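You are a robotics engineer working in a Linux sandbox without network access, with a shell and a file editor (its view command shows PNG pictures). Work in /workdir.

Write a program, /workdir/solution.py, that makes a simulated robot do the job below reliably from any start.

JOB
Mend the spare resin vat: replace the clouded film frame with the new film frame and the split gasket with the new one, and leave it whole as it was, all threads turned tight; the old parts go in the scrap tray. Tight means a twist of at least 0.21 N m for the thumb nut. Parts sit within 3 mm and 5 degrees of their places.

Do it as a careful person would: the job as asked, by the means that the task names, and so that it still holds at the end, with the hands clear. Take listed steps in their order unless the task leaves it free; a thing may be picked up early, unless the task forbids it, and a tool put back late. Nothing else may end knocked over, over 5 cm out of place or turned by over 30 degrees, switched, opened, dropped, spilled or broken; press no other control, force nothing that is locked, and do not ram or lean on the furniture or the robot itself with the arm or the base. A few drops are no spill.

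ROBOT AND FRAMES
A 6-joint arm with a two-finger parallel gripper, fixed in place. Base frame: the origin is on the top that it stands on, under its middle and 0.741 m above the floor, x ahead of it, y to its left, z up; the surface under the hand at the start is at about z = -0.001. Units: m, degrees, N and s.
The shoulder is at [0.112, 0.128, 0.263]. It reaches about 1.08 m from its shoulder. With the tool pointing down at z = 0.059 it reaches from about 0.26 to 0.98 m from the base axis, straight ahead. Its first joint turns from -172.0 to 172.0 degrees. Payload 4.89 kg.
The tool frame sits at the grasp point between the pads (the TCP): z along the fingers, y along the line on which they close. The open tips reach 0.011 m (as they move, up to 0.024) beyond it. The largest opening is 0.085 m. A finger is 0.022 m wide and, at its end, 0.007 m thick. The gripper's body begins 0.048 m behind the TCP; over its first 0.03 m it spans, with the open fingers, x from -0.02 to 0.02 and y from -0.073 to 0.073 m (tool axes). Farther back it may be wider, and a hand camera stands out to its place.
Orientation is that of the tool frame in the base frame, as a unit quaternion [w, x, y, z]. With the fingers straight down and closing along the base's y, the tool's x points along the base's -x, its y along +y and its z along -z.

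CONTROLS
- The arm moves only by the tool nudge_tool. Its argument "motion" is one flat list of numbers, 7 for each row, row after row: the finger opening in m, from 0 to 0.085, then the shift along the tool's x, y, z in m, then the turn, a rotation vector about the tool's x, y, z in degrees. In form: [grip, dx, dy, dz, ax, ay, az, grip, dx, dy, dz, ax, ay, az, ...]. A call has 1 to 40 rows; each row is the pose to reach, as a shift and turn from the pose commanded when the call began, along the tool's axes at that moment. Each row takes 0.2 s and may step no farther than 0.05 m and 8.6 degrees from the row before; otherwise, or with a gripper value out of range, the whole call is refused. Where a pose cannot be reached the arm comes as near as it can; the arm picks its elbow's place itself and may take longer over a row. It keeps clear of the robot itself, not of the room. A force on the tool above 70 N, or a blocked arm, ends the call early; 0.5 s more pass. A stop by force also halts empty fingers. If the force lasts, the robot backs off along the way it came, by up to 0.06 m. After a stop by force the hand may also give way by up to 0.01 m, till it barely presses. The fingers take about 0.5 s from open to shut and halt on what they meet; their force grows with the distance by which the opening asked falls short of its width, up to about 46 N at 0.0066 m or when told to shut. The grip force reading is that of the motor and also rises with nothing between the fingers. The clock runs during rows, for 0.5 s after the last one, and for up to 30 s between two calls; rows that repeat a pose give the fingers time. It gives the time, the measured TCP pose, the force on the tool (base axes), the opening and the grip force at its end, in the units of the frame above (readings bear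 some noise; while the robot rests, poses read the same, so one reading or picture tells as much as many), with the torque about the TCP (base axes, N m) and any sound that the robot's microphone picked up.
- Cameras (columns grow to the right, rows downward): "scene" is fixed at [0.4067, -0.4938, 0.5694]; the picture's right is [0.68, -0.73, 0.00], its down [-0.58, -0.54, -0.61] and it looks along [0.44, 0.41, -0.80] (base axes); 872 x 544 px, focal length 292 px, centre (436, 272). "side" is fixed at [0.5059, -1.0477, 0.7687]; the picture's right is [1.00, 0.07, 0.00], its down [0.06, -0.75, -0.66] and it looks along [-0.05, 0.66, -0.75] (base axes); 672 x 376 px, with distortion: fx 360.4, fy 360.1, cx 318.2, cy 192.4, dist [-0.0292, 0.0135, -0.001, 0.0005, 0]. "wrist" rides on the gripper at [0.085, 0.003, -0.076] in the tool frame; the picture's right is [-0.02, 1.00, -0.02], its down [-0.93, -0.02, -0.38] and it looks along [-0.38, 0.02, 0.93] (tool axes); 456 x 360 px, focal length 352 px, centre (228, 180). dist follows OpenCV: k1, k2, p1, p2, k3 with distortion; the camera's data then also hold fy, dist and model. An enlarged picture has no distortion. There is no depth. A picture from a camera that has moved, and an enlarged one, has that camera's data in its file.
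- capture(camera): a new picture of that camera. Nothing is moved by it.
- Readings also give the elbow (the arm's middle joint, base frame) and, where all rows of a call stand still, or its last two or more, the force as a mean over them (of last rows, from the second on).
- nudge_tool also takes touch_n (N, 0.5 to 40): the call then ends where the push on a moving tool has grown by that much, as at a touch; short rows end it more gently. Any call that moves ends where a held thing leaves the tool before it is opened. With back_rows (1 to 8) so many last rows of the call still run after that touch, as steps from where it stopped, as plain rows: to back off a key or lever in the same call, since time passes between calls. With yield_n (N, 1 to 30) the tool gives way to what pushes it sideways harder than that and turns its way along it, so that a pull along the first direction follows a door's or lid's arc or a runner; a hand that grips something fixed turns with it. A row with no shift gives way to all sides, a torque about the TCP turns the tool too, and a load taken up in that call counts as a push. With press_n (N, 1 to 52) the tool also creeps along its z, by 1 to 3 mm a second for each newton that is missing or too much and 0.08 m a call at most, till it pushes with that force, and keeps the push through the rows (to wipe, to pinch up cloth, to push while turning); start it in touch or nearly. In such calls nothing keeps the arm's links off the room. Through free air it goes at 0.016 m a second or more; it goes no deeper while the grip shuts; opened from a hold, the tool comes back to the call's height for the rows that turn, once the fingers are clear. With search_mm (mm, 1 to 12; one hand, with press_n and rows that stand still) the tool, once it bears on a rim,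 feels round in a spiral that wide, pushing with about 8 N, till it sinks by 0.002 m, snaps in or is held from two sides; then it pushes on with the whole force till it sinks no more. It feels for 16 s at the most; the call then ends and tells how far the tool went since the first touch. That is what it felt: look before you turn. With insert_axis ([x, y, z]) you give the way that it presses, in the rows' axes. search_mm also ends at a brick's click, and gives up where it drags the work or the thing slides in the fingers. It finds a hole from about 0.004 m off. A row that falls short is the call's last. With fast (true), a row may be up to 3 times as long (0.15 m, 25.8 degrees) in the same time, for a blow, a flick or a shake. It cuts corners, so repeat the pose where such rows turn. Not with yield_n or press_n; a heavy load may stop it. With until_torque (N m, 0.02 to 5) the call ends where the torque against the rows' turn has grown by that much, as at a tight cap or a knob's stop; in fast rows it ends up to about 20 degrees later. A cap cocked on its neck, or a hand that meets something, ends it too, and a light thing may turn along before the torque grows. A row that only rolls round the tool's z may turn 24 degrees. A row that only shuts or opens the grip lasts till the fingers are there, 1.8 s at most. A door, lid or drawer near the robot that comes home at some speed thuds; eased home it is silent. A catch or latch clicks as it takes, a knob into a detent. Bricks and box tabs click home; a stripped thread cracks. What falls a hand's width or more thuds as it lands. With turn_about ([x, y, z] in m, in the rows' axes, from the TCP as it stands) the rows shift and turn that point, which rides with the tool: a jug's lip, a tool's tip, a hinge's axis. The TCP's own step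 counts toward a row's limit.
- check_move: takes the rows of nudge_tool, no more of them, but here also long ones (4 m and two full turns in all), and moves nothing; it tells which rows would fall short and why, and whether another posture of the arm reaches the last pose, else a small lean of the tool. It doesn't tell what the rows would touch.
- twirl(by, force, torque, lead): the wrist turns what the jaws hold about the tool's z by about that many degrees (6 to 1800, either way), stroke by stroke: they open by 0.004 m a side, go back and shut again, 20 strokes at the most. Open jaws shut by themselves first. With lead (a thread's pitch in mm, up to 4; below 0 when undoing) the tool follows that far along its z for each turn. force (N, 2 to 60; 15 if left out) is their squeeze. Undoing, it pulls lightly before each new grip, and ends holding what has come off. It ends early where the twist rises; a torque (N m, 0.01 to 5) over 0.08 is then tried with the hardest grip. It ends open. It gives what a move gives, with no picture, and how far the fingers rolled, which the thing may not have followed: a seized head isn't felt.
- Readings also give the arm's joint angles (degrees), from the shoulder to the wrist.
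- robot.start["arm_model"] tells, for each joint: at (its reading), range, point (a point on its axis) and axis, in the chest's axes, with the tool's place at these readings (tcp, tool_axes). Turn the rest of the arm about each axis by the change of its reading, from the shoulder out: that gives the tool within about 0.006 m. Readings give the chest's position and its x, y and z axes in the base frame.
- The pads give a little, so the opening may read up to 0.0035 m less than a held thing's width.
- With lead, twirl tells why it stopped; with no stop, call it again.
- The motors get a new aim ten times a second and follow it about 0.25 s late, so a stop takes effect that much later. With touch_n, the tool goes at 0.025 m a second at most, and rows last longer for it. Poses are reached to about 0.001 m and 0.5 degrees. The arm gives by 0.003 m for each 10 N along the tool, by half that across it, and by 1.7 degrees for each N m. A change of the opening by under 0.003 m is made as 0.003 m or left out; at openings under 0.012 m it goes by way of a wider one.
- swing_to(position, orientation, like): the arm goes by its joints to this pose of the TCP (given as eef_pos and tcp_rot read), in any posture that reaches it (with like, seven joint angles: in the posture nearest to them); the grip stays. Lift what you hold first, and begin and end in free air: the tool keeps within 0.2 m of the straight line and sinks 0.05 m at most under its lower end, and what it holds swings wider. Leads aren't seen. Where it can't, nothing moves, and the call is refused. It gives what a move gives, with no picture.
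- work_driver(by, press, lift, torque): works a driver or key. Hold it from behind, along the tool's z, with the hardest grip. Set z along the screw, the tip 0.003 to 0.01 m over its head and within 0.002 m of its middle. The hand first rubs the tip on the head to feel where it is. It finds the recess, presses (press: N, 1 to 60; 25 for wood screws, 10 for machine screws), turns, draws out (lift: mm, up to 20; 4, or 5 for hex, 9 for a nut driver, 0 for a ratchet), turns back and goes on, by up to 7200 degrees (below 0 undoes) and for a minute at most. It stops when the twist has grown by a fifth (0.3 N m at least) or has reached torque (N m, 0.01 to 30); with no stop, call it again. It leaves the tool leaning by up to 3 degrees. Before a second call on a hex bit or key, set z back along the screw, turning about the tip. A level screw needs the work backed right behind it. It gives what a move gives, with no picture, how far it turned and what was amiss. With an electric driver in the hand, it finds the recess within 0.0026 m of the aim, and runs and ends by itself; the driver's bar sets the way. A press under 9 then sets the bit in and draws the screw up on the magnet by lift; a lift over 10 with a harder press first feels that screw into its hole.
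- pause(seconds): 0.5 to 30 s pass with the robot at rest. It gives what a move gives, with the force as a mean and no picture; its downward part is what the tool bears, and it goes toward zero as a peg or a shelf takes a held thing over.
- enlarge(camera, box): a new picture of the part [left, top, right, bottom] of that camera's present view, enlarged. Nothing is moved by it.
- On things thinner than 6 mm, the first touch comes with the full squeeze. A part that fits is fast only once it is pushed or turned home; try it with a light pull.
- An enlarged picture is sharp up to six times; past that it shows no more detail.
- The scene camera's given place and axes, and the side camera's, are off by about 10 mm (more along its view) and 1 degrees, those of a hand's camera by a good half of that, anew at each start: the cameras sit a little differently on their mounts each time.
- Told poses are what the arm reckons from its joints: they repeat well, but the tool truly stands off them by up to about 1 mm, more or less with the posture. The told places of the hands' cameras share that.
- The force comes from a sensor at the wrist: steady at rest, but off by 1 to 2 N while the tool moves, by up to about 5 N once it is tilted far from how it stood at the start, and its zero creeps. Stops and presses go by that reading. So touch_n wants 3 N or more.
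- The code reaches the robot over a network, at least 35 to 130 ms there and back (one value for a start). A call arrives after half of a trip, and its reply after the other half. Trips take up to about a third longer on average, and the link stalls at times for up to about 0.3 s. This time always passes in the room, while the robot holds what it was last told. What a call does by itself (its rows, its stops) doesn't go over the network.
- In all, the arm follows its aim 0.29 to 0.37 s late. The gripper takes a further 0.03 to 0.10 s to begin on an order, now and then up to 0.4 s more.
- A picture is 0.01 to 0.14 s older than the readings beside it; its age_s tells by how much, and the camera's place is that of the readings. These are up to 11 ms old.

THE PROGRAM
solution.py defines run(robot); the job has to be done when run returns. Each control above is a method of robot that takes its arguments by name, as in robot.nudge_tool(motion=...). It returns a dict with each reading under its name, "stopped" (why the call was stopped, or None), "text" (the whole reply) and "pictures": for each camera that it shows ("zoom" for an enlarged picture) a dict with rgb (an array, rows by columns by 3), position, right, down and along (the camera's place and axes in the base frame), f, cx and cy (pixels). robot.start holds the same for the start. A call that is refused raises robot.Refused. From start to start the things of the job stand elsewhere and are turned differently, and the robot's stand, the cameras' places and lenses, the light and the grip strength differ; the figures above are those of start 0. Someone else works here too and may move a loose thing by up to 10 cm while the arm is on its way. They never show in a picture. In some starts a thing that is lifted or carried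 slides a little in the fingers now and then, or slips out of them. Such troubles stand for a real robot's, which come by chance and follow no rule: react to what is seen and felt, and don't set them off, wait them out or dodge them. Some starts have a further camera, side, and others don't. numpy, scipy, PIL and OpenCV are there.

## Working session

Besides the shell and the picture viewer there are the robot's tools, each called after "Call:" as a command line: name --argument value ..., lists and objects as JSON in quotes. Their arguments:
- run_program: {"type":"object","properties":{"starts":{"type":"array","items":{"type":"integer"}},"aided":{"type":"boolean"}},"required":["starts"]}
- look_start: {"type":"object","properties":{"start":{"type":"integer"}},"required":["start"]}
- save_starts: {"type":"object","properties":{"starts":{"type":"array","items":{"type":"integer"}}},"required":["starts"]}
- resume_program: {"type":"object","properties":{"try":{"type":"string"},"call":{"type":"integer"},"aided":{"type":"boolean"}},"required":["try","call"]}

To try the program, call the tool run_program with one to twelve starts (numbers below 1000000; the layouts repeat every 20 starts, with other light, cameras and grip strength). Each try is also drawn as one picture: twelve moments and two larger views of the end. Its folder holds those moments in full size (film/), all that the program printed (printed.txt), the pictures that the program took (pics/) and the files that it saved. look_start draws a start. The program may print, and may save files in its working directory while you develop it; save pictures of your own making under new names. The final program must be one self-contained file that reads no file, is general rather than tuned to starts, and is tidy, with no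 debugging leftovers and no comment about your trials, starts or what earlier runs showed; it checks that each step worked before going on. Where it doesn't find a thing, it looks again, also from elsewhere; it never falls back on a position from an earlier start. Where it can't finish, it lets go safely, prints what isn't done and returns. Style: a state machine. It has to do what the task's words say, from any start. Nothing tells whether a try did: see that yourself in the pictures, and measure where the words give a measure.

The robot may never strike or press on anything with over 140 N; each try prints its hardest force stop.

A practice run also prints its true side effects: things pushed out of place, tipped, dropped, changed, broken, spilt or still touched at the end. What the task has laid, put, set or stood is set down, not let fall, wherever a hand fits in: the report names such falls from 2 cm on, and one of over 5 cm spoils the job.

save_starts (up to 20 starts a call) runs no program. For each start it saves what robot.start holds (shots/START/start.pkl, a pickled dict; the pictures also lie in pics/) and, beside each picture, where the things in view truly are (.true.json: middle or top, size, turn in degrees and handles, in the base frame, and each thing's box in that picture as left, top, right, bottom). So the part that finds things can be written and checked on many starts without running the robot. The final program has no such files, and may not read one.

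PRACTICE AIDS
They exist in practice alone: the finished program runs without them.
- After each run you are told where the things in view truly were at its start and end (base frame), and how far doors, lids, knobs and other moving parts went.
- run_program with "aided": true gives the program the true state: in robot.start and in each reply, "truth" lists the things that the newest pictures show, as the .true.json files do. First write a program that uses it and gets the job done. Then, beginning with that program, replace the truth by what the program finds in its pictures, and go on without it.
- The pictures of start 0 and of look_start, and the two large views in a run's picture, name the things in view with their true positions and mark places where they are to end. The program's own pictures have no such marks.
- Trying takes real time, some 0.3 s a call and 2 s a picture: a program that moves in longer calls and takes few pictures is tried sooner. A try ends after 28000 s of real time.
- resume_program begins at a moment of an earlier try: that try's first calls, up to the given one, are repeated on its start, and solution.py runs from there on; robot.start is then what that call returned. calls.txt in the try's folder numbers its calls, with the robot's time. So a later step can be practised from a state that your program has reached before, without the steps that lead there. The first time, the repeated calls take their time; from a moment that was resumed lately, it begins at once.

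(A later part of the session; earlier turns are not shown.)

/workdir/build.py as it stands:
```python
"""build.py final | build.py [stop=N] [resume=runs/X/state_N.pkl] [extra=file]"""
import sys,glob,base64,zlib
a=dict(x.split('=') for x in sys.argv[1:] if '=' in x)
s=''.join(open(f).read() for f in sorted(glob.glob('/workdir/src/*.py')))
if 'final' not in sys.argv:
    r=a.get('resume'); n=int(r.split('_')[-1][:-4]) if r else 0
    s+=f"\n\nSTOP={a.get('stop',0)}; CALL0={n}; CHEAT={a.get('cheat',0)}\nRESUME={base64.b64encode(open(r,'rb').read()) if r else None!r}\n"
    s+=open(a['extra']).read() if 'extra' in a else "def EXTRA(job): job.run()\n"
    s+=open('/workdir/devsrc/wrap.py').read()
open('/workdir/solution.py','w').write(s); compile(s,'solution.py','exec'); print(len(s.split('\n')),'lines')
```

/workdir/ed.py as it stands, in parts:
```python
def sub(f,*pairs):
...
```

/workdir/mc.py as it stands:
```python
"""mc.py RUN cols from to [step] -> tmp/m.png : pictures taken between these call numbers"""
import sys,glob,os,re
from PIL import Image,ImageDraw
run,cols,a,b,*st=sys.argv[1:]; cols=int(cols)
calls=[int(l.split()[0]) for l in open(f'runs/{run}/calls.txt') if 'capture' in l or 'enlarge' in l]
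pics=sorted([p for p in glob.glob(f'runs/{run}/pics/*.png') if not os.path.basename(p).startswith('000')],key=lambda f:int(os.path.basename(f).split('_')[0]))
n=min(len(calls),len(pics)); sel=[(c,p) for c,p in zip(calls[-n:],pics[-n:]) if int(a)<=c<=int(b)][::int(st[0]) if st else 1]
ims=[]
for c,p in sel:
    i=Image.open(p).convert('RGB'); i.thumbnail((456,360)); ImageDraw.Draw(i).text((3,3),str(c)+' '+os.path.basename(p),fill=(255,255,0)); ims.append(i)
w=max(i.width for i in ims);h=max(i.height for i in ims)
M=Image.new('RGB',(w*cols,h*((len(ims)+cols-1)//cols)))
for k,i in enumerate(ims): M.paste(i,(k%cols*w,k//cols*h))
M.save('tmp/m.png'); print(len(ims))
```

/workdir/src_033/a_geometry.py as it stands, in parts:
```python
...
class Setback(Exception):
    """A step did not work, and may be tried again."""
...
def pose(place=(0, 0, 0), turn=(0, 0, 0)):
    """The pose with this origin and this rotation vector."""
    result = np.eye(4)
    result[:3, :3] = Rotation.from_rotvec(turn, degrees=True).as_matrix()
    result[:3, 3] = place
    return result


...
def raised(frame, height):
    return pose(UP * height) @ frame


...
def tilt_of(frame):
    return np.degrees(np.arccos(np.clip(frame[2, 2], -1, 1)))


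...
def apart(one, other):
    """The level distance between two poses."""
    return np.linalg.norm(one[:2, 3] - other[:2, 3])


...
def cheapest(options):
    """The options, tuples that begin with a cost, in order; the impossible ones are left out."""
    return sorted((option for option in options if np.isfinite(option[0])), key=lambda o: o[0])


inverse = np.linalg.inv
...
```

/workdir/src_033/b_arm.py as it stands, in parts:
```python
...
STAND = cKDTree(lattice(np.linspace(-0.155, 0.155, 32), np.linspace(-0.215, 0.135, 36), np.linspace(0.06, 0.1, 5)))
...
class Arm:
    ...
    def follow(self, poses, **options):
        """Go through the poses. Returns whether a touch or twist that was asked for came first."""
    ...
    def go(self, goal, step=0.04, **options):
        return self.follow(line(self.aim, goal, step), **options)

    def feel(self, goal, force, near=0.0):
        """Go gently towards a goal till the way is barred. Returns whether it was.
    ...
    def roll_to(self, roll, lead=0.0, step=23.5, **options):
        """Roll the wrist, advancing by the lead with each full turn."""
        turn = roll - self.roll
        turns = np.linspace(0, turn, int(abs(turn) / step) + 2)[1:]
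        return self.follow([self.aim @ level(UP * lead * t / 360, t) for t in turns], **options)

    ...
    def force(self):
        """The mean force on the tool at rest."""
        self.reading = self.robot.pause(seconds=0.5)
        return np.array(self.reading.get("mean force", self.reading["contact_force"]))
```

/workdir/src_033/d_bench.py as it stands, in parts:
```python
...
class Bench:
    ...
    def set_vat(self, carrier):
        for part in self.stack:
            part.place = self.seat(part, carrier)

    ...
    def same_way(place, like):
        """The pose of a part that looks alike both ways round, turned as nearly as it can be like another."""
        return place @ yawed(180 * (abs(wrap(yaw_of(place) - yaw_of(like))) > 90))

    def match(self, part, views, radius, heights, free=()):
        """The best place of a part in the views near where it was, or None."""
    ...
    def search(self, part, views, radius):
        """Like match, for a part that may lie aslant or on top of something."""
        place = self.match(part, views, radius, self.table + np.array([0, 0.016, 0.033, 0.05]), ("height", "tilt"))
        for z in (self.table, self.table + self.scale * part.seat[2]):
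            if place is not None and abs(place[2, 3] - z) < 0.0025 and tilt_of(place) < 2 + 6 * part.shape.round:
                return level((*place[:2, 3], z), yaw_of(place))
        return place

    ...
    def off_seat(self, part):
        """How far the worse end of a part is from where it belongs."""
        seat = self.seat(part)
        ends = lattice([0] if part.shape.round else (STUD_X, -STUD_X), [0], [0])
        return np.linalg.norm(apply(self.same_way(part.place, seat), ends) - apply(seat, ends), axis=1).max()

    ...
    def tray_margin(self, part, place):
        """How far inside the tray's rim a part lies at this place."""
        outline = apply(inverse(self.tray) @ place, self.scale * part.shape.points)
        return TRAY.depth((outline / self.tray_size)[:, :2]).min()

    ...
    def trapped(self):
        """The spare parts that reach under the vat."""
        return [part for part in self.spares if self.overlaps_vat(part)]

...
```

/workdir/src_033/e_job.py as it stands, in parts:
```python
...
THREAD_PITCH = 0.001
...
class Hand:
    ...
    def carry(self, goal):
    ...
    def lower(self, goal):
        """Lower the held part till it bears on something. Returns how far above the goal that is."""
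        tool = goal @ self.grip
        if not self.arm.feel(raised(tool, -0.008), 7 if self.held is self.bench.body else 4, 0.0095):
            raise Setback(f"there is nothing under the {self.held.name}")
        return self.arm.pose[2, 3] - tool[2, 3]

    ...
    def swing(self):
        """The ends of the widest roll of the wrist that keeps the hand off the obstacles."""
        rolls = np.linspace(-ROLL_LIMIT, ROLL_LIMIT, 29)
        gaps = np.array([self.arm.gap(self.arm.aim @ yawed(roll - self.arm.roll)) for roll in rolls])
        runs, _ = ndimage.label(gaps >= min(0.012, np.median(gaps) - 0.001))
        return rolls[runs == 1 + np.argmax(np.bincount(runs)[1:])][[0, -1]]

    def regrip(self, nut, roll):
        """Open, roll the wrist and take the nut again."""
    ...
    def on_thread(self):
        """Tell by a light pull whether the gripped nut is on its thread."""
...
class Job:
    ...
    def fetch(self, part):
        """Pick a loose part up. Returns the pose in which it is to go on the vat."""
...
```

```bash
cd /workdir && cat > tmp/e1.py <<'E'
from ed import sub
sub('d',
("""        self.table = np.median([part.place[2, 3] for part in (self.carrier, *self.spares)])
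        for part in self.spares:
            part.place = self.flat(part.place)
            part.place = self.same_way(part.place, self.carrier.place)
        if not self.trapped():
            self.set_vat(self.flat(self.carrier.place))
""","""        heights = [part.place[2, 3] for part in (self.carrier, *self.spares)]
        self.table = min(np.median(heights), min(heights) + 0.0005)
        for part in self.spares:
            part.place = self.same_way(self.flat(part.place), self.carrier.place)
        self.settle_vat()
"""),
("""    def flat(self, place):
""","""    def settle_vat(self):
        \"\"\"A vat with nothing under it stands flat on the table.\"\"\"
        if not self.trapped():
            self.set_vat(self.flat(self.carrier.place))

    def flat(self, place):
"""),
("""        place = self.search(part, views, 0.03) if tilt_of(expected) > 0.5 else self.match(part, views, 0.03, [expected[2, 3]])
""","""        aslant = tilt_of(expected) > 0.5 or part in self.stack and self.trapped()
        place = self.search(part, views, 0.03) if aslant else self.match(part, views, 0.03, [expected[2, 3]])
"""),
("""            self.set_vat(top.place @ pose(-self.scale * np.array(top.seat)))
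""","""            self.set_vat(top.place @ pose(-self.scale * np.array(top.seat)))
            self.settle_vat()
"""),
("""                    + 60 * np.maximum(0, np.abs(reach - 0.61) - 0.23))
""","""                    + np.interp(reach, (0.2, 0.38, 0.84, 0.92, 1.1), (11, 0, 0, 5, 40)))
"""),
("cheapest(options)[:16]","cheapest(options)[:20]"))
sub('e',
("""            arm.feel(place @ grip, 10)
            raise""","""            arm.feel(place @ grip, 10)
            self.held = None
            raise"""),
("raised(tool, -0.008), 7 if self.held is self.bench.body else 4, 0.0095)","raised(tool, -0.012), 7 if self.held is self.bench.body else 4, 0.0135)"),
("""    def insert(self, goal, slack):""","""    def let_go""","""    def feel_round(self):
        \"\"\"Let the held part, which bears on a rim, search for its way in.\"\"\"
        down = [float(value) for value in -self.arm.aim[2, :3]]
        self.arm.follow([self.arm.aim] * 3, press_n=4, search_mm=5, insert_axis=down)

    def insert(self, goal, slack):
        \"\"\"Lower the held part into its seat, feeling for the way in if it stops short.\"\"\"
        self.carry(goal)
        for attempt in range(3):
            if attempt:
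                self.feel_round()
            if self.lower(goal) < slack:
                self.held.place = goal
                return
        raise Setback(f"the {self.held.name} does not go into its seat")

"""),
("""    def on_thread(self):""","""    def screw_down""","""    def on_thread(self):
        \"\"\"Tell by a light pull whether the gripped nut is on its thread; a loose one ends clear of its stud.\"\"\"
        arm, start = self.arm, self.arm.aim
        before = arm.force()[2]
        for rise in (0.0025, 0.005, 0.009):
            arm.go(raised(start, rise))
            if before - arm.force()[2] > 2.5:
                arm.go(start)
                return True
        return False

    def unscrew(self, nut):
        low, high = self.swing()
        for _ in range(int(12 * 360 / (high - low))):
            if not self.on_thread():
                return
            self.regrip(nut, high)
            self.arm.roll_to(low, THREAD_PITCH)
        raise Setback("the thumb nut does not come off")

    def start_thread(self, nut, goal):
        \"\"\"Set the held nut on its stud and turn it under a light push till it takes the thread.\"\"\"
        self.carry(goal)
        arm, (low, high) = self.arm, self.swing()
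        for slack in (0.003, 0.003, 0):
            arm.roll_to(max(low, min(arm.roll, high - 120)))
            if self.lower(goal) > slack:
                self.feel_round()
            arm.roll_to(min(high, arm.roll + 120), step=12, press_n=3)
            if self.on_thread():
                nut.place, self.held = arm.pose @ inverse(self.grip), None
                self.bench.stack.append(nut)
                return
        raise Setback("the thumb nut does not take the thread")

"""),
("""            return [(400 * max(0, 0.11 - min(apart(slot, other.place) for other in others))
                     + 300 * max(0, 0.02 - bench.tray_margin(part, slot)), slot) for slot in slots]
""","""            return [(400 * max(0, 0.11 - min(apart(slot, other.place) for other in others))
                     + 300 * max(0, 0.02 - bench.tray_margin(part, slot))
                     + 200 * max(0, 0.1 - STAND.query(opposite[:3, 3])[0]), slot)
                    for slot, opposite in zip(slots, slots[4:] + slots[:4])]
"""),
("        if part in bench.nuts and part in bench.stack:\n","        if part in bench.nuts:\n"),
("if bench.off_seat(part) > 0.004:","if bench.off_seat(part) > (0.004 if part is bench.cover else 0.008):"),
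("""            hand.insert(raised(self.fetch(nut), 0.007 * bench.scale), 0.003)
            hand.start_thread(nut)
""","""            hand.start_thread(nut, raised(self.fetch(nut), 0.007 * bench.scale))
"""))
E
cat ed.py; ./py tmp/e1.py; cat tmp/ov.py | head -40
```

```text
def sub(f,*pairs):
    f='/workdir/src/'+{'a':'a_geometry','b':'b_arm','c':'c_vision','d':'d_bench','e':'e_job'}[f]+'.py' if len(f)==1 else f
    s=open(f).read()
    for p in pairs:
        if len(p)==2:
            assert s.count(p[0])==1,(f,p[0],s.count(p[0])); s=s.replace(*p)
        else:
            a=s.index(p[0]); b=s.index(p[1],a); s=s[:a]+p[2]+s[b:]
    open(f,'w').write(s)
from dev import *
ims=[]
for n in (0,1,4,12,7,11,15,2,3,5,8,9):
    T=layout(n); s=true_s(T)
    c=T['vat carrier']; C=level(c['centre'],c['yaw'])
    im=np.full((420,460,3),255,np.uint8); k=1000
    P=lambda p:tuple(np.round((apply(inverse(C),p)[:2]*(1,-1))*k+(230,210)).astype(int).tolist())
    print(n,'s',round(s,3),'carrier',c['centre'],c['yaw'],'tilt',c['tilt'],c['foot_top_z'])
    for nm,sh,col in(('vat carrier',CARRIER,(0,0,0)),('new film frame',NEW_FRAME,(0,80,255)),('new gasket',NEW_GASKET,(255,60,0))):
        t=T[nm]; F=level(t['centre'],t['yaw'])
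        for q in apply(F,s*sh.points): cv2.circle(im,P(q),1,col,-1)
        if sh is not CARRIER:
            for x in(1,-1): cv2.circle(im,P(apply(F,(s*x*STUD_X,0,0))),4,col,1)
            f=apply(inverse(F)@C,s*FEET)[:,:2]/s*1000
            print('    ',nm,t['centre'],t['yaw'],'tilt',t['tilt'],t['foot_top_z'],[tuple(x.round(1).tolist()) for x in f if abs(x[0])<112 and abs(x[1])<66])
    for q in apply(C,s*FEET): cv2.circle(im,P(q),6,(0,0,0),1)
    cv2.putText(im,str(n),(5,25),0,.9,(0,0,0),2); ims.append(im)
sheet(ims[:6],3)
```

```bash
cd /workdir && ./py tmp/ov.py | head -20; ls runs | grep "03[012]"; for s in 0 1 4; do grep -h "STATE\|SETBACK" runs/031_start$s/log.txt | cut -c1-90 | uniq -f2 | head -24; echo; done
```

```text
0 s 0.965 carrier [0.406, -0.241, 0.029] 2.0 tilt 1 [-0.001, 0.06]
     new film frame [0.244, -0.274, 0.011] -25.0 tilt 1 [-0.001, 0.023] [(75.4, 15.2)]
     new gasket [0.307, -0.137, 0.016] -25.0 tilt 4 [-0.002, 0.034] [(31.7, -53.8)]
1 s 0.986 carrier [0.358, -0.32, 0.028] -46.0 tilt 0 [-0.002, 0.059]
     new film frame [0.225, -0.281, 0.008] -34.0 tilt 0 [-0.002, 0.018] [(30.8, 14.5)]
     new gasket [0.309, -0.157, 0.01] -34.0 tilt 1 [-0.002, 0.023] [(50.9, -41.6)]
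4 s 0.995 carrier [0.189, -0.613, 0.02] -34.0 tilt 0 [-0.01, 0.05]
     new film frame [0.065, -0.463, 0.002] -66.0 tilt 1 [-0.01, 0.014] [(81.9, 43.7)]
     new gasket [0.202, -0.402, 0.001] -66.0 tilt 0 [-0.01, 0.011] []
12 s 1.014 carrier [0.183, 0.399, 0.035] 60.0 tilt 5 [0.0, 0.071]
     new film frame [0.129, 0.284, 0.015] 64.0 tilt 2 [0.0, 0.03] [(33.9, 57.4), (27.1, -40.4)]
     new gasket [-0.006, 0.352, 0.011] 60.0 tilt 0 [0.0, 0.021] []
7 s 0.975 carrier [0.343, -0.841, 0.034] 43.0 tilt 4 [-0.003, 0.07]
     new film frame [0.292, -0.821, 0.009] 89.0 tilt 1 [-0.002, 0.02] [(-50.3, 49.7)]
     new gasket [0.112, -0.826, 0.008] 90.0 tilt 0 [-0.002, 0.018] []
11 s 1.034 carrier [0.323, 0.08, 0.039] -28.0 tilt 3 [0.001, 0.078]
     new film frame [0.312, 0.129, 0.01] 10.0 tilt 0 [-0.001, 0.021] [(-42.4, 48.6), (-102.8, -28.6)]
     new gasket [0.287, 0.277, 0.01] 9.0 tilt 0 [-0.001, 0.021] []
15 s 1.072 carrier [0.359, -0.758, 0.037] 94.0 tilt 4 [-0.004, 0.078]
     new film frame [0.3, -0.806, 0.008] 99.0 tilt 0 [-0.003, 0.019] [(-54.8, -4.3)]
030_start36
031_start0
031_start1
031_start11
031_start12
031_start4
031_start7
032_start7
[0 0s] STATE look the bench over
[68 59s] STATE take the cover off
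[92 103s] STATE stand the vat free
[190 241s] STATE take the first nut off
[261 354s] STATE take the second nut off
[338 470s] STATE take the body off
[361 506s] STATE scrap the split gasket
[398 552s] SETBACK scrap the split gasket is not to be seen
[400 555s] STATE scrap the split gasket
[437 601s] SETBACK scrap the split gasket is not to be seen
[439 604s] STATE scrap the split gasket
[476 650s] SETBACK scrap the split gasket is not to be seen
[478 653s] STATE scrap the split gasket
[515 699s] SETBACK scrap the split gasket is not to be seen
[517 702s] STATE scrap the split gasket
[554 749s] SETBACK scrap the split gasket is not to be seen

[0 0s] STATE look the bench over
[68 60s] STATE take the cover off
[91 96s] STATE stand the vat free
[159 186s] STATE take the first nut off
[238 321s] STATE take the second nut off
[309 439s] STATE take the body off
[332 476s] STATE scrap the split gasket
[352 500s] SETBACK scrap the fingers met something on their way to the split gasket
[354 503s] STATE scrap the split gasket
[380 543s] STATE scrap the clouded frame
[406 584s] STATE free the new parts
[466 662s] SETBACK free_vat the new gasket is stuck under the carrier
[468 665s] STATE free the new parts
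[468 665s] SETBACK free_vat the new gasket is stuck under the carrier
[470 667s] STATE free the new parts
[470 667s] SETBACK free_vat the new gasket is stuck under the carrier
[472 669s] STATE free the new parts
[472 669s] SETBACK free_vat the new gasket is stuck under the carrier
[474 671s] STATE free the new parts
[474 671s] SETBACK free_vat the new gasket is stuck under the carrier

[0 0s] STATE look the bench over
[70 51s] STATE take the cover off
[93 90s] STATE stand the vat free
[152 164s] STATE take the first nut off
[230 290s] STATE take the second nut off
[300 402s] STATE take the body off
[326 434s] STATE scrap the split gasket
[352 475s] STATE scrap the clouded frame
[380 518s] STATE free the new parts
[438 590s] SETBACK free_vat the new frame is stuck under the carrier
[440 592s] STATE free the new parts
[499 671s] SETBACK free_vat the new frame is stuck under the carrier
[501 674s] STATE free the new parts
[501 674s] SETBACK free_vat the new frame is stuck under the carrier
[503 675s] STATE free the new parts
[503 675s] SETBACK free_vat the new frame is stuck under the carrier
[505 677s] STATE free the new parts
[505 677s] SETBACK free_vat the new frame is stuck under the carrier
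```

View /workdir/tmp/m.png

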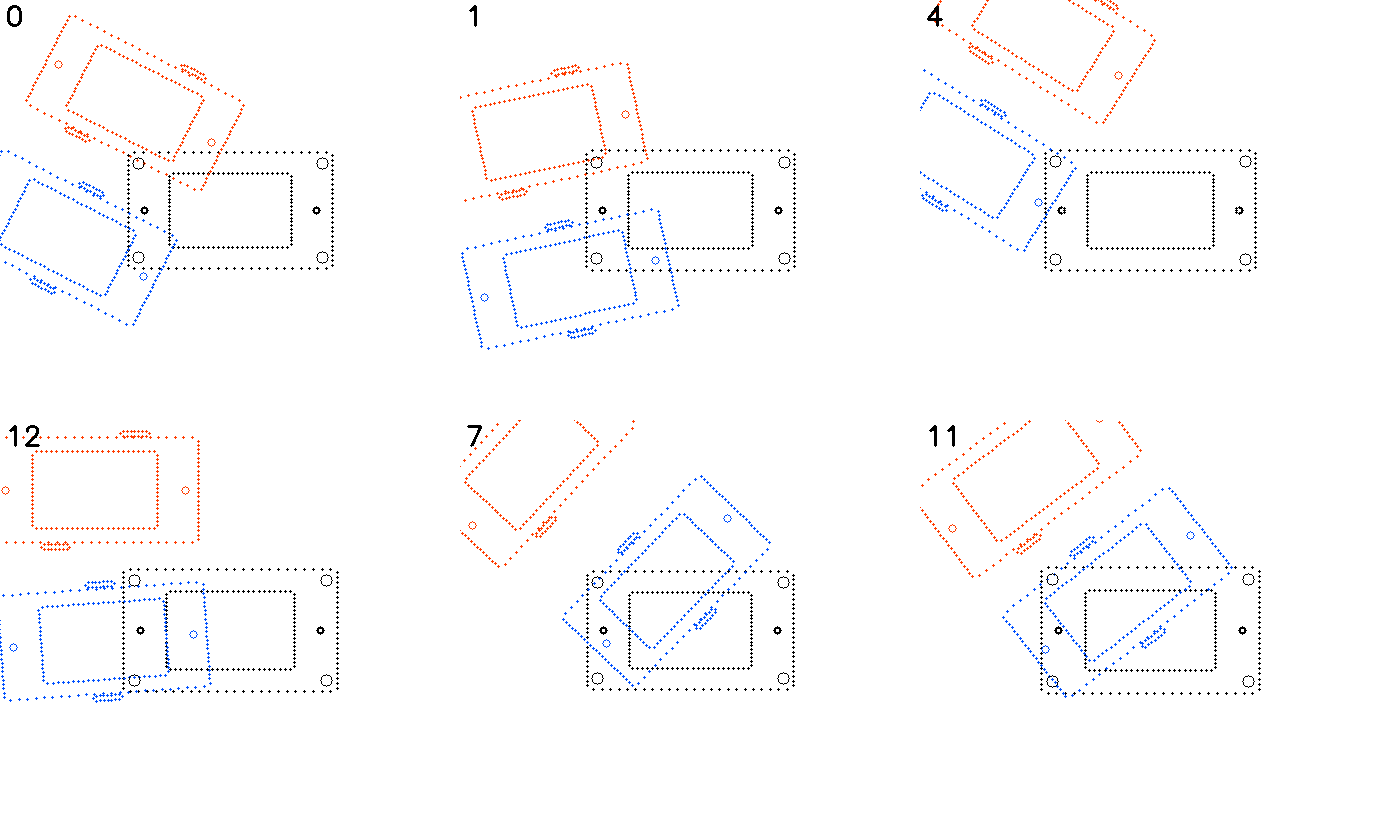

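```bash
cd /workdir && python3 build.py
```

```text
1527 lines
```

Call:
run_program --starts '[72,92,73,75,95,62,63,70,71,74,77,78]' --aided false

```text
start 72: the program ran to its end; ended at 1234 s after 1035 calls; force stops 0; side effects: none; picture: runs/034_start72/film.png
truly, at the start (base frame, m): vat carrier middle [0.183, 0.398, 0.036], turned 59.0 degrees; new film frame middle [0.129, 0.283, 0.015], turned 63.0 degrees; new gasket middle [-0.006, 0.352, 0.011], turned 60.0 degrees; vat body middle [0.182, 0.399, 0.038], turned 59.0 degrees; dust cover middle [0.18, 0.401, 0.061], turned 59.0 degrees; thumb nut middle [0.135, 0.322, 0.065], turned 24.0 degrees; thumb nut middle [0.227, 0.477, 0.064], turned -64.0 degrees; clouded film frame middle [0.183, 0.398, 0.026], turned 59.0 degrees; split gasket middle [0.183, 0.399, 0.029], turned 59.0 degrees; scrap tray top [0.448, 0.762, 0.004], turned 37.0 degrees
truly, at the end (base frame, m): vat carrier middle [0.043, 0.661, 0.031], turned 49.0 degrees; new film frame middle [0.147, 0.458, 0.011], turned 151.0 degrees; new gasket middle [-0.006, 0.352, 0.011], turned 60.0 degrees; vat body middle [0.407, 0.456, 0.017], turned 53.0 degrees; dust cover middle [-0.143, 0.411, 0.013], turned 81.0 degrees; thumb nut middle [0.327, 0.536, 0.009], turned -33.0 degrees; thumb nut middle [0.361, 0.577, 0.009], turned -65.0 degrees; clouded film frame middle [0.486, 0.715, 0.015], turned 37.0 degrees; split gasket middle [0.41, 0.813, 0.015], turned 37.0 degrees; scrap tray top [0.449, 0.763, 0.004], turned 37.0 degrees
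Stopped: the carrier is not to be seen. Not done: fit the new frame, fit the new gasket, fit the body, tighten the first nut, tighten the second nut, put the vat back, fit the cover.
['478:the fingers lost the thumb nut', '684:stopped in row 1: the held thing left the tool; th', '716:stopped in row 1: the held thing left the tool; th', '772:the new frame is held fast', '850:stopped in row 7: the held thing left the tool; th', '850:stopped in row 7: the held thing left the tool; th', '937:stopped in row 13: the held thing left the tool; t', '937:stopped in row 13: the held thing left the tool; t', '1007:the carrier is not to be seen', '1033:the carrier is not to be seen']

start 92: the program ran to its end; ended at 619 s after 574 calls; force stops 0; side effects: none; picture: runs/034_start92/film.png
truly, at the start (base frame, m): vat carrier middle [0.183, 0.399, 0.035], turned 59.0 degrees; new film frame middle [0.127, 0.284, 0.015], turned 63.0 degrees; new gasket middle [-0.006, 0.352, 0.011], turned 60.0 degrees; vat body middle [0.182, 0.399, 0.038], turned 59.0 degrees; dust cover middle [0.18, 0.401, 0.061], turned 59.0 degrees; thumb nut middle [0.134, 0.322, 0.065], turned 23.0 degrees; thumb nut middle [0.227, 0.477, 0.064], turned -64.0 degrees; clouded film frame middle [0.182, 0.399, 0.026], turned 59.0 degrees; split gasket middle [0.182, 0.399, 0.029], turned 59.0 degrees; scrap tray top [0.449, 0.762, 0.004], turned 37.0 degrees
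truly, at the end (base frame, m): vat carrier middle [0.24, 0.508, 0.035], turned 84.0 degrees; new film frame middle [0.233, 0.379, 0.013], turned 79.0 degrees; new gasket middle [-0.006, 0.352, 0.011], turned 60.0 degrees; vat body middle [0.239, 0.507, 0.037], turned 84.0 degrees; dust cover middle [-0.138, 0.423, 0.013], turned 80.0 degrees; thumb nut middle [0.229, 0.418, 0.065], turned 49.0 degrees; thumb nut middle [0.273, 0.598, 0.032], turned -28.0 degrees; clouded film frame middle [0.24, 0.508, 0.026], turned 84.0 degrees; split gasket middle [0.24, 0.508, 0.029], turned 84.0 degrees; scrap tray top [0.449, 0.762, 0.004], turned 37.0 degrees
Stopped: the thumb nut is not to be seen. Not done: take the first nut off, take the second nut off, take the body off, scrap the split gasket, scrap the clouded frame, free the new parts, fit the new frame, fit the new gasket, fit the body, tighten the first nut, tighten the second nut, put the vat back, fit the cover.
['378:the fingers lost the thumb nut', '432:the fingers met something on their way to the thum', '486:the fingers met something on their way to the thum', '536:the thumb nut is not to be seen', '572:the thumb nut is not to be seen']

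start 73: the program ran to its end; ended at 1023 s after 668 calls; force stops 0; side effects: none; picture: runs/034_start73/film.png
truly, at the start (base frame, m): vat carrier middle [0.16, -0.665, 0.029], turned 119.0 degrees; new film frame middle [0.239, -0.873, 0.009], turned 99.0 degrees; new gasket middle [0.091, -0.895, 0.009], turned 99.0 degrees; vat body middle [0.16, -0.665, 0.031], turned 119.0 degrees; dust cover middle [0.16, -0.665, 0.054], turned 119.0 degrees; thumb nut middle [0.204, -0.742, 0.057], turned 108.0 degrees; thumb nut middle [0.117, -0.587, 0.057], turned 155.0 degrees; clouded film frame middle [0.16, -0.665, 0.02], turned 119.0 degrees; split gasket middle [0.16, -0.665, 0.022], turned 119.0 degrees; scrap tray top [0.182, -0.282, 0.003], turned 99.0 degrees; scrap tray middle [0.182, -0.282, 0.014], turned 99.0 degrees
truly, at the end (base frame, m): vat carrier middle [0.159, -0.661, 0.029], turned 120.0 degrees; new film frame middle [0.16, -0.662, 0.02], turned -60.0 degrees; new gasket middle [0.159, -0.661, 0.022], turned 121.0 degrees; vat body middle [0.159, -0.662, 0.031], turned 120.0 degrees; dust cover middle [0.159, -0.663, 0.054], turned 121.0 degrees; thumb nut middle [0.203, -0.738, 0.056], turned -81.0 degrees; thumb nut middle [0.114, -0.585, 0.056], turned 64.0 degrees; clouded film frame middle [0.242, -0.272, 0.013], turned -81.0 degrees; split gasket middle [0.12, -0.29, 0.013], turned -81.0 degrees; scrap tray top [0.182, -0.282, 0.003], turned 99.0 degrees; leaflet middle [-0.127, -0.573, 0.133], turned 98.0 degrees; scrap tray middle [0.182, -0.282, 0.013], turned 99.0 degrees
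The vat is mended.

start 75: the program ran to its end; ended at 475 s after 341 calls; force stops 0; side effects: none; picture: runs/034_start75/film.png
truly, at the start (base frame, m): vat carrier middle [0.359, -0.758, 0.037], turned 94.0 degrees; new film frame middle [0.3, -0.806, 0.008], turned 99.0 degrees; new gasket middle [0.152, -0.83, 0.008], turned 99.0 degrees; vat body middle [0.359, -0.759, 0.041], turned 94.0 degrees; dust cover middle [0.359, -0.757, 0.066], turned 94.0 degrees; thumb nut middle [0.366, -0.851, 0.076], turned 24.0 degrees; thumb nut middle [0.353, -0.661, 0.06], turned -178.0 degrees; clouded film frame middle [0.359, -0.76, 0.028], turned 94.0 degrees; split gasket middle [0.359, -0.759, 0.031], turned 94.0 degrees; scrap tray top [0.262, -0.444, 0.001], turned -56.0 degrees; leaflet middle [-0.077, -0.565, 0.128], turned 97.0 degrees; scrap tray middle [0.262, -0.444, 0.012], turned -56.0 degrees
truly, at the end (base frame, m): vat carrier middle [0.415, -0.655, 0.029], turned 95.0 degrees; new film frame middle [0.3, -0.806, 0.008], turned 99.0 degrees; new gasket middle [0.152, -0.83, 0.008], turned 99.0 degrees; vat body middle [0.415, -0.656, 0.032], turned 95.0 degrees; dust cover middle [0.085, -0.642, 0.011], turned 94.0 degrees; thumb nut middle [0.249, -0.656, 0.006], turned -22.0 degrees; thumb nut middle [0.305, -0.652, 0.006], turned 95.0 degrees; clouded film frame middle [0.415, -0.656, 0.019], turned 95.0 degrees; split gasket middle [0.415, -0.655, 0.022], turned 95.0 degrees; scrap tray top [0.262, -0.444, 0.001], turned -56.0 degrees; scrap tray middle [0.262, -0.444, 0.012], turned -56.0 degrees
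Stopped: there is no way to move the vat body. Not done: take the body off, scrap the split gasket, scrap the clouded frame, free the new parts, fit the new frame, fit the new gasket, fit the body, tighten the first nut, tighten the second nut, put the vat back, fit the cover.
['303:there is no way to move the vat body', '312:there is no way to move the vat body', '321:there is no way to move the vat body', '330:there is no way to move the vat body', '339:there is no way to move the vat body']

start 95: the program ran to its end; ended at 525 s after 398 calls; force stops 0; side effects: none; picture: runs/034_start95/film.png
truly, at the start (base frame, m): vat carrier middle [0.359, -0.758, 0.037], turned 94.0 degrees; new film frame middle [0.3, -0.806, 0.008], turned 99.0 degrees; new gasket middle [0.152, -0.83, 0.008], turned 99.0 degrees; vat body middle [0.359, -0.759, 0.041], turned 94.0 degrees; dust cover middle [0.359, -0.757, 0.066], turned 94.0 degrees; thumb nut middle [0.366, -0.851, 0.076], turned 24.0 degrees; thumb nut middle [0.353, -0.661, 0.06], turned -178.0 degrees; clouded film frame middle [0.359, -0.76, 0.028], turned 94.0 degrees; split gasket middle [0.359, -0.759, 0.031], turned 94.0 degrees; scrap tray top [0.262, -0.444, 0.001], turned -56.0 degrees; leaflet middle [-0.077, -0.565, 0.128], turned 97.0 degrees; scrap tray middle [0.262, -0.444, 0.012], turned -56.0 degrees
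truly, at the end (base frame, m): vat carrier middle [0.414, -0.655, 0.029], turned 95.0 degrees; new film frame middle [0.299, -0.806, 0.008], turned 99.0 degrees; new gasket middle [0.152, -0.83, 0.008], turned 99.0 degrees; vat body middle [0.414, -0.656, 0.032], turned 95.0 degrees; dust cover middle [0.085, -0.641, 0.011], turned 94.0 degrees; thumb nut middle [0.25, -0.657, 0.006], turned -22.0 degrees; thumb nut middle [0.304, -0.652, 0.006], turned 77.0 degrees; clouded film frame middle [0.414, -0.656, 0.019], turned 95.0 degrees; split gasket middle [0.414, -0.656, 0.022], turned 95.0 degrees; scrap tray top [0.262, -0.444, 0.001], turned -56.0 degrees; scrap tray middle [0.262, -0.444, 0.012], turned -56.0 degrees
Stopped: there is no way to move the vat body. Not done: take the body off, scrap the split gasket, scrap the clouded frame, free the new parts, fit the new frame, fit the new gasket, fit the body, tighten the first nut, tighten the second nut, put the vat back, fit the cover.
['332:there is no way to move the vat body', '341:there is no way to move the vat body', '364:there is no way to move the vat body', '373:there is no way to move the vat body', '396:there is no way to move the vat body']

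start 62: the program ran to its end; ended at 1106 s after 837 calls; force stops 0; side effects: none; picture: runs/034_start62/film.png
truly, at the start (base frame, m): vat carrier middle [0.287, 0.6, 0.025], turned -99.0 degrees; new film frame middle [0.339, 0.765, 0.004], turned -111.0 degrees; new gasket middle [0.479, 0.71, 0.004], turned -111.0 degrees; vat body middle [0.287, 0.6, 0.027], turned -99.0 degrees; dust cover middle [0.287, 0.599, 0.051], turned -99.0 degrees; thumb nut middle [0.301, 0.686, 0.054], turned -99.0 degrees; thumb nut middle [0.273, 0.512, 0.052], turned 57.0 degrees; clouded film frame middle [0.287, 0.6, 0.016], turned -99.0 degrees; split gasket middle [0.287, 0.6, 0.019], turned -99.0 degrees; scrap tray top [0.051, 0.353, -0.002], turned -139.0 degrees; leaflet middle [0.44, 0.318, 0.118], turned -123.0 degrees
truly, at the end (base frame, m): vat carrier middle [0.284, 0.599, 0.024], turned -98.0 degrees; new film frame middle [0.285, 0.599, 0.015], turned -98.0 degrees; new gasket middle [0.284, 0.599, 0.017], turned 82.0 degrees; vat body middle [0.284, 0.6, 0.026], turned -98.0 degrees; dust cover middle [0.285, 0.6, 0.049], turned -98.0 degrees; thumb nut middle [0.296, 0.686, 0.051], turned -126.0 degrees; thumb nut middle [0.272, 0.511, 0.051], turned 145.0 degrees; clouded film frame middle [0.092, 0.306, 0.008], turned 41.0 degrees; split gasket middle [0.013, 0.397, 0.008], turned -139.0 degrees; scrap tray top [0.051, 0.353, -0.002], turned -139.0 degrees; leaflet middle [0.44, 0.318, 0.118], turned -123.0 degrees; scrap tray middle [0.051, 0.353, 0.01], turned -139.0 degrees
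The vat is mended.

start 63: the simulator could not run this start; take another

start 70: the program ran to its end; ended at 1018 s after 663 calls; force stops 0; side effects: none; picture: runs/034_start70/film.png
truly, at the start (base frame, m): vat carrier middle [0.589, 0.155, 0.028], turned 39.0 degrees; new film frame middle [0.348, 0.106, 0.008], turned 25.0 degrees; new gasket middle [0.285, 0.242, 0.008], turned 25.0 degrees; vat body middle [0.589, 0.155, 0.03], turned 39.0 degrees; dust cover middle [0.589, 0.155, 0.054], turned 39.0 degrees; thumb nut middle [0.52, 0.099, 0.056], turned 39.0 degrees; thumb nut middle [0.659, 0.211, 0.056], turned -10.0 degrees; clouded film frame middle [0.589, 0.155, 0.019], turned 39.0 degrees; split gasket middle [0.589, 0.155, 0.022], turned 39.0 degrees; scrap tray top [0.841, 0.317, 0.002], turned 11.0 degrees
truly, at the end (base frame, m): vat carrier middle [0.588, 0.155, 0.028], turned 38.0 degrees; new film frame middle [0.588, 0.156, 0.019], turned -142.0 degrees; new gasket middle [0.588, 0.155, 0.022], turned -141.0 degrees; vat body middle [0.588, 0.155, 0.03], turned 38.0 degrees; dust cover middle [0.588, 0.155, 0.054], turned 39.0 degrees; thumb nut middle [0.518, 0.1, 0.056], turned 41.0 degrees; thumb nut middle [0.658, 0.21, 0.056], turned 16.0 degrees; clouded film frame middle [0.829, 0.378, 0.012], turned 11.0 degrees; split gasket middle [0.853, 0.257, 0.012], turned -169.0 degrees; scrap tray top [0.841, 0.317, 0.002], turned 11.0 degrees; scrap tray middle [0.841, 0.317, 0.012], turned 11.0 degrees
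The vat is mended.

start 71: the program ran to its end; ended at 1127 s after 830 calls; force stops 0; side effects: none; picture: runs/034_start71/film.png
truly, at the start (base frame, m): vat carrier middle [0.323, 0.08, 0.039], turned -28.0 degrees; new film frame middle [0.312, 0.129, 0.01], turned 10.0 degrees; new gasket middle [0.287, 0.277, 0.01], turned 9.0 degrees; vat body middle [0.324, 0.08, 0.043], turned -27.0 degrees; dust cover middle [0.325, 0.081, 0.067], turned -28.0 degrees; thumb nut middle [0.242, 0.125, 0.066], turned 35.0 degrees; thumb nut middle [0.404, 0.039, 0.072], turned -28.0 degrees; clouded film frame middle [0.324, 0.079, 0.031], turned -27.0 degrees; split gasket middle [0.324, 0.079, 0.034], turned -27.0 degrees; scrap tray top [0.817, 0.278, 0.003], turned -5.0 degrees; leaflet middle [0.43, 0.536, 0.141], turned 11.0 degrees
truly, at the end (base frame, m): vat carrier middle [0.325, 0.079, 0.03], turned -28.0 degrees; new film frame middle [0.326, 0.079, 0.021], turned -28.0 degrees; new gasket middle [0.325, 0.079, 0.024], turned -28.0 degrees; vat body middle [0.324, 0.079, 0.032], turned -28.0 degrees; dust cover middle [0.324, 0.078, 0.057], turned -27.0 degrees; thumb nut middle [0.244, 0.122, 0.059], turned -168.0 degrees; thumb nut middle [0.406, 0.036, 0.059], turned 77.0 degrees; clouded film frame middle [0.812, 0.216, 0.014], turned -5.0 degrees; split gasket middle [0.822, 0.343, 0.014], turned -5.0 degrees; scrap tray top [0.817, 0.278, 0.003], turned -5.0 degrees
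The vat is mended.
['722:stopped in row 17: the held thing left the tool; t', '770:stopped in row 4: the held thing left the tool; th']

start 74: the program ran to its end; ended at 1005 s after 663 calls; force stops 0; side effects: none; picture: runs/034_start74/film.png
truly, at the start (base frame, m): vat carrier middle [0.63, 0.143, 0.027], turned 168.0 degrees; new film frame middle [0.918, 0.033, 0.008], turned 170.0 degrees; new gasket middle [0.891, -0.115, 0.008], turned 170.0 degrees; vat body middle [0.63, 0.143, 0.029], turned 168.0 degrees; dust cover middle [0.63, 0.143, 0.053], turned 168.0 degrees; thumb nut middle [0.716, 0.126, 0.054], turned 168.0 degrees; thumb nut middle [0.544, 0.161, 0.055], turned 3.0 degrees; clouded film frame middle [0.63, 0.143, 0.018], turned 168.0 degrees; split gasket middle [0.63, 0.143, 0.021], turned 168.0 degrees; scrap tray top [0.311, 0.107, 0.002], turned 168.0 degrees; leaflet middle [0.606, -0.259, 0.139], turned 168.0 degrees; scrap tray middle [0.311, 0.107, 0.013], turned 168.0 degrees
truly, at the end (base frame, m): vat carrier middle [0.629, 0.143, 0.027], turned 168.0 degrees; new film frame middle [0.63, 0.143, 0.018], turned 168.0 degrees; new gasket middle [0.629, 0.143, 0.021], turned 168.0 degrees; vat body middle [0.629, 0.142, 0.029], turned 168.0 degrees; dust cover middle [0.629, 0.142, 0.053], turned 168.0 degrees; thumb nut middle [0.715, 0.125, 0.054], turned -113.0 degrees; thumb nut middle [0.543, 0.161, 0.054], turned 79.0 degrees; clouded film frame middle [0.324, 0.165, 0.012], turned 168.0 degrees; split gasket middle [0.299, 0.045, 0.012], turned 168.0 degrees; scrap tray top [0.311, 0.107, 0.002], turned 168.0 degrees; scrap tray middle [0.311, 0.107, 0.013], turned 168.0 degrees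; leaflet middle [0.606, -0.259, 0.139], turned 168.0 degrees
The vat is mended.

start 77: the program ran to its end; ended at 961 s after 659 calls; force stops 0; side effects: none; picture: runs/034_start77/film.png
truly, at the start (base frame, m): vat carrier middle [0.621, 0.143, 0.022], turned -159.0 degrees; new film frame middle [0.894, 0.155, 0.002], turned -173.0 degrees; new gasket middle [0.914, 0.006, 0.002], turned -173.0 degrees; vat body middle [0.621, 0.143, 0.025], turned -159.0 degrees; dust cover middle [0.621, 0.143, 0.049], turned -159.0 degrees; thumb nut middle [0.707, 0.176, 0.053], turned 116.0 degrees; thumb nut middle [0.534, 0.109, 0.053], turned 126.0 degrees; clouded film frame middle [0.621, 0.143, 0.013], turned -159.0 degrees; split gasket middle [0.621, 0.143, 0.016], turned -159.0 degrees; scrap tray top [0.299, 0.159, -0.005], turned 169.0 degrees; scrap tray middle [0.299, 0.159, 0.006], turned 169.0 degrees; leaflet middle [0.45, -0.172, 0.12], turned 167.0 degrees
truly, at the end (base frame, m): vat carrier middle [0.617, 0.144, 0.022], turned -161.0 degrees; new film frame middle [0.618, 0.144, 0.013], turned -161.0 degrees; new gasket middle [0.617, 0.145, 0.016], turned -161.0 degrees; vat body middle [0.618, 0.145, 0.024], turned -161.0 degrees; dust cover middle [0.618, 0.145, 0.049], turned -161.0 degrees; thumb nut middle [0.705, 0.175, 0.051], turned 101.0 degrees; thumb nut middle [0.529, 0.114, 0.051], turned 81.0 degrees; clouded film frame middle [0.286, 0.096, 0.006], turned -11.0 degrees; split gasket middle [0.311, 0.222, 0.006], turned 169.0 degrees; scrap tray top [0.299, 0.159, -0.005], turned 169.0 degrees; scrap tray middle [0.299, 0.159, 0.006], turned 169.0 degrees; leaflet middle [0.45, -0.172, 0.12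], turned 167.0 degrees
The vat is mended.

start 78: the program ran to its end; ended at 1008 s after 723 calls; force stops 0; side effects: none; picture: runs/034_start78/film.png
truly, at the start (base frame, m): vat carrier middle [0.119, -0.628, 0.027], turned 120.0 degrees; new film frame middle [0.158, -0.901, 0.008], turned 98.0 degrees; new gasket middle [0.009, -0.924, 0.008], turned 98.0 degrees; vat body middle [0.119, -0.628, 0.03], turned 120.0 degrees; dust cover middle [0.119, -0.628, 0.052], turned 120.0 degrees; thumb nut middle [0.162, -0.703, 0.054], turned 120.0 degrees; thumb nut middle [0.075, -0.553, 0.054], turned 120.0 degrees; clouded film frame middle [0.119, -0.628, 0.018], turned 120.0 degrees; split gasket middle [0.119, -0.628, 0.021], turned 120.0 degrees; scrap tray top [0.126, -0.298, 0.002], turned 83.0 degrees
truly, at the end (base frame, m): vat carrier middle [0.119, -0.627, 0.027], turned 120.0 degrees; new film frame middle [0.118, -0.627, 0.018], turned 120.0 degrees; new gasket middle [0.119, -0.628, 0.021], turned 120.0 degrees; vat body middle [0.118, -0.628, 0.03], turned 120.0 degrees; dust cover middle [0.119, -0.628, 0.052], turned 120.0 degrees; thumb nut middle [0.161, -0.702, 0.054], turned -144.0 degrees; thumb nut middle [0.076, -0.552, 0.054], turned -162.0 degrees; clouded film frame middle [0.185, -0.306, 0.012], turned 83.0 degrees; split gasket middle [0.067, -0.29, 0.012], turned 83.0 degrees; scrap tray top [0.126, -0.299, 0.002], turned 83.0 degrees; leaflet middle [-0.179, -0.524, 0.122], turned 83.0 degrees; scrap tray middle [0.126, -0.299, 0.012], turned 83.0 degrees
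The vat is mended.
['489:stopped in row 11: the held thing left the tool; t']
```

```bash
cd /workdir && ./lf 034_start92 0 440 | cut -c1-150 | grep -v '\] \. '; ./lf 034_start92 345 380 | cut -c1-150 | grep -v "p 0"; python3 mc.py 034_start92 4 380 430 2
```

```text
[0 0s] STATE look the bench over
[69 56s] survey s 1.0113 table 0.0009 E (-7.8,-2.8,12.3 y0.2 t0.4) leaflet [0.0356 0.7092 0.1441] [] [] 
 carrier (171.5,412.0,3.9 y60.2 t5.0) 
 dust cover (168.1,413.7,47.3 y60.2 t5.0) 
 new frame (117.4,294.3,0.9 y63.5 t0.0) 
 new gasket (-6.3,351.5,0.9 y60.2 t0.0) 
[69 56s] STATE take the cover off
[79 70s] found dust cover (168.1,413.8,46.9 y60.2 t4.9) 
[81 70s] plan dust cover grip (-0.0,-0.0,37.1 y180.0 t0.0) goal (-138.5,422.0,0.9 y80.2 t0.0) strain [0.0, np.float64(0.48)]
[90 91s] lowered dust cover -2.5
[92 94s] STATE stand the vat free
[99 104s] found vat body (171.6,412.2,18.8 y60.6 t4.8) 
[101 104s] plan vat body grip (-45.5,-42.0,42.7 y180.0 t0.0) goal (221.5,502.0,17.1 y60.2 t0.0) strain [0.0, 0.0]
[145 163s] found vat body (220.0,504.2,18.4 y62.2 t4.9) 
[256 189s] found new frame (169.3,385.3,0.9 y62.3 t0.0) 
[256 189s] STATE take the first nut off
[266 201s] found vat body (220.0,504.3,18.2 y62.3 t4.9) 
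[273 210s] found thumb nut (260.9,585.1,54.6 y62.2 t3.9) 
[275 210s] plan thumb nut grip (-0.0,0.0,29.6 y90.0 t0.0) goal (260.9,585.1,54.6 y62.2 t3.9) strain [0.0, 0.0]
[281 221s] swing [-168. 168.]
[378 379s] SETBACK take_off the fingers lost the thumb nut
[378 379s] RECOVER
[380 381s] STATE take the first nut off
[404 412s] found vat body (247.3,501.7,18.4 y78.3 t4.8) 
[425 439s] found thumb nut (291.4,588.7,16.1 y-0.1 t5.4) 
[427 439s] plan thumb nut grip (-0.0,0.0,29.6 y90.0 t0.0) goal (291.4,588.7,16.1 y-0.1 t5.4) strain [0.0, 0.0]
[432 444s] SETBACK take_off the fingers met something on their way to the thumb nut
[432 444s] RECOVER
[434 447s] STATE take the first nut off
[345 324s] . n 1 [0.2604, 0.5849, 0.0924] j6 -168.4 F [-0.2, -0.9, -4.3] T [0.17, 0.23, 0.02] w 0.0243 
[347 326s] . n 1 [0.261, 0.5862, 0.0893] j6 -168.3 F [2.1, 1.9, -5.5] T [0.06, 0.22, 0.02] w 0.0243 
[348 328s] . n 1 [0.2617, 0.5863, 0.0889] j6 -168.4 F [0.04, -0.28, -0.17] T [0.04, -0.03, 0.0] w 0.0365 
[349 332s] . n 15 [0.2608, 0.5848, 0.0904] j6 167.9 F [1.0, 0.2, -0.9] T [-0.01, -0.09, 0.01] w 0.0365 
[350 333s] . n 1 [0.262, 0.5851, 0.0915] j6 168.0 F [3.7, 0.1, 1.4] T [0.06, -0.11, -0.01] w 0.0243 
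[351 336s] . n 15 [0.2601, 0.5843, 0.0918] j6 -167.6 F [-0.9, -1.2, 1.3] T [-0.27, -0.19, -0.02] w 0.0243 
[353 338s] . n 1 [0.2606, 0.5848, 0.0913] j6 -167.8 F [0.8, -0.1, -2.5] T [0.17, 0.01, 0.01] w 0.0243 
[355 340s] . n 1 [0.2607, 0.5857, 0.0902] j6 -167.9 F [2.4, 2.4, 0.0] T [0.17, 0.22, 0.03] w 0.0243 
[356 342s] . n 1 [0.2607, 0.585, 0.0913] j6 -167.8 F [0.34, 0.53, -1.43] T [0.03, 0.0, -0.02] w 0.0365 
[357 345s] . n 15 [0.2608, 0.585, 0.0917] j6 168.0 F [0.2, -0.1, -1.1] T [0.02, 0.03, -0.02] w 0.0365 
[358 346s] . n 1 [0.2605, 0.5854, 0.0924] j6 168.0 F [1.3, 2.9, -0.8] T [-0.05, -0.07, 0.0] w 0.0264 
[359 350s] . n 15 [0.2603, 0.5842, 0.0929] j6 -168.1 F [-0.8, -2.7, -0.1] T [0.13, 0.14, -0.02] w 0.0264 
[361 352s] . n 1 [0.261, 0.5851, 0.0927] j6 -168.3 F [1.6, 2.2, -6.4] T [0.2, 0.19, 0.01] w 0.0264 
[363 354s] . n 1 [0.261, 0.5856, 0.0926] j6 -168.2 F [1.7, 4.8, -0.3] T [0.27, 0.13, 0.03] w 0.0264 
[364 356s] . n 1 [0.2609, 0.5858, 0.0924] j6 -168.2 F [-0.03, 0.11, -0.34] T [0.01, 0.05, -0.01] w 0.036 
[365 360s] . n 15 [0.2605, 0.585, 0.0923] j6 168.2 F [0.7, -0.3, -0.4] T [0.05, 0.11, -0.01] w 0.036 
[366 361s] . n 1 [0.2613, 0.5852, 0.0931] j6 168.2 F [1.7, -0.7, 3.8] T [0.14, 0.1, -0.04] w 0.0259 
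[367 365s] . n 15 [0.2614, 0.5823, 0.0934] j6 -167.7 F [1.3, -8.1, 1.0] T [-0.21, -0.12, -0.06] w 0.0259 
[369 367s] . n 1 [0.2608, 0.5851, 0.0957] j6 -168.0 F [-1.3, 0.0, -0.5] T [0.07, 0.16, -0.01] w 0.0259 
[371 369s] . n 1 [0.2614, 0.5844, 0.0984] j6 -167.9 F [0.4, -0.2, 0.7] T [-0.03, -0.07, -0.03] w 0.0259 
[373 371s] . n 1 [0.2603, 0.5851, 0.1023] j6 -167.8 F [0.1, 0.2, -0.3] T [-0.01, 0.02, -0.01] w 0.0259 
[375 373s] . n 1 [0.2606, 0.5859, 0.0979] j6 -168.0 F [-2.3, -0.7, 9.8] T [0.06, 0.02, 0.0] w 0.0259 
[376 374s] . n 1 [0.2608, 0.5861, 0.0979] j6 -168.1 F [0.22, -0.57, 0.1] T [0.08, 0.03, 0.0] w 0.0368 
[377 378s] . n 15 [0.2607, 0.585, 0.0932] j6 168.0 F [0.0, -0.5, -0.6] T [0.08, -0.02, 0.0] w 0.0368 
[378 379s] . n 1 [0.2606, 0.5849, 0.0933] j6 168.1 F [0.1, -0.4, -0.1] T [0.07, 0.01, -0.01] w 0.0 
[378 379s] SETBACK take_off the fingers lost the thumb nut
[378 379s] RECOVER
[379 380s] . n 1 [0.2606, 0.5849, 0.0933] j6 168.1 F [0.12, -0.43, -0.29] T [0.08, 0.02, -0.01] w 0.0109 
[380 381s] . n 1 [0.2606, 0.5847, 0.111] j6 168.1 F [0.3, -0.4, -0.4] T [0.06, 0.04, -0.01] w 0.0109 
[380 381s] STATE take the first nut off
7
```

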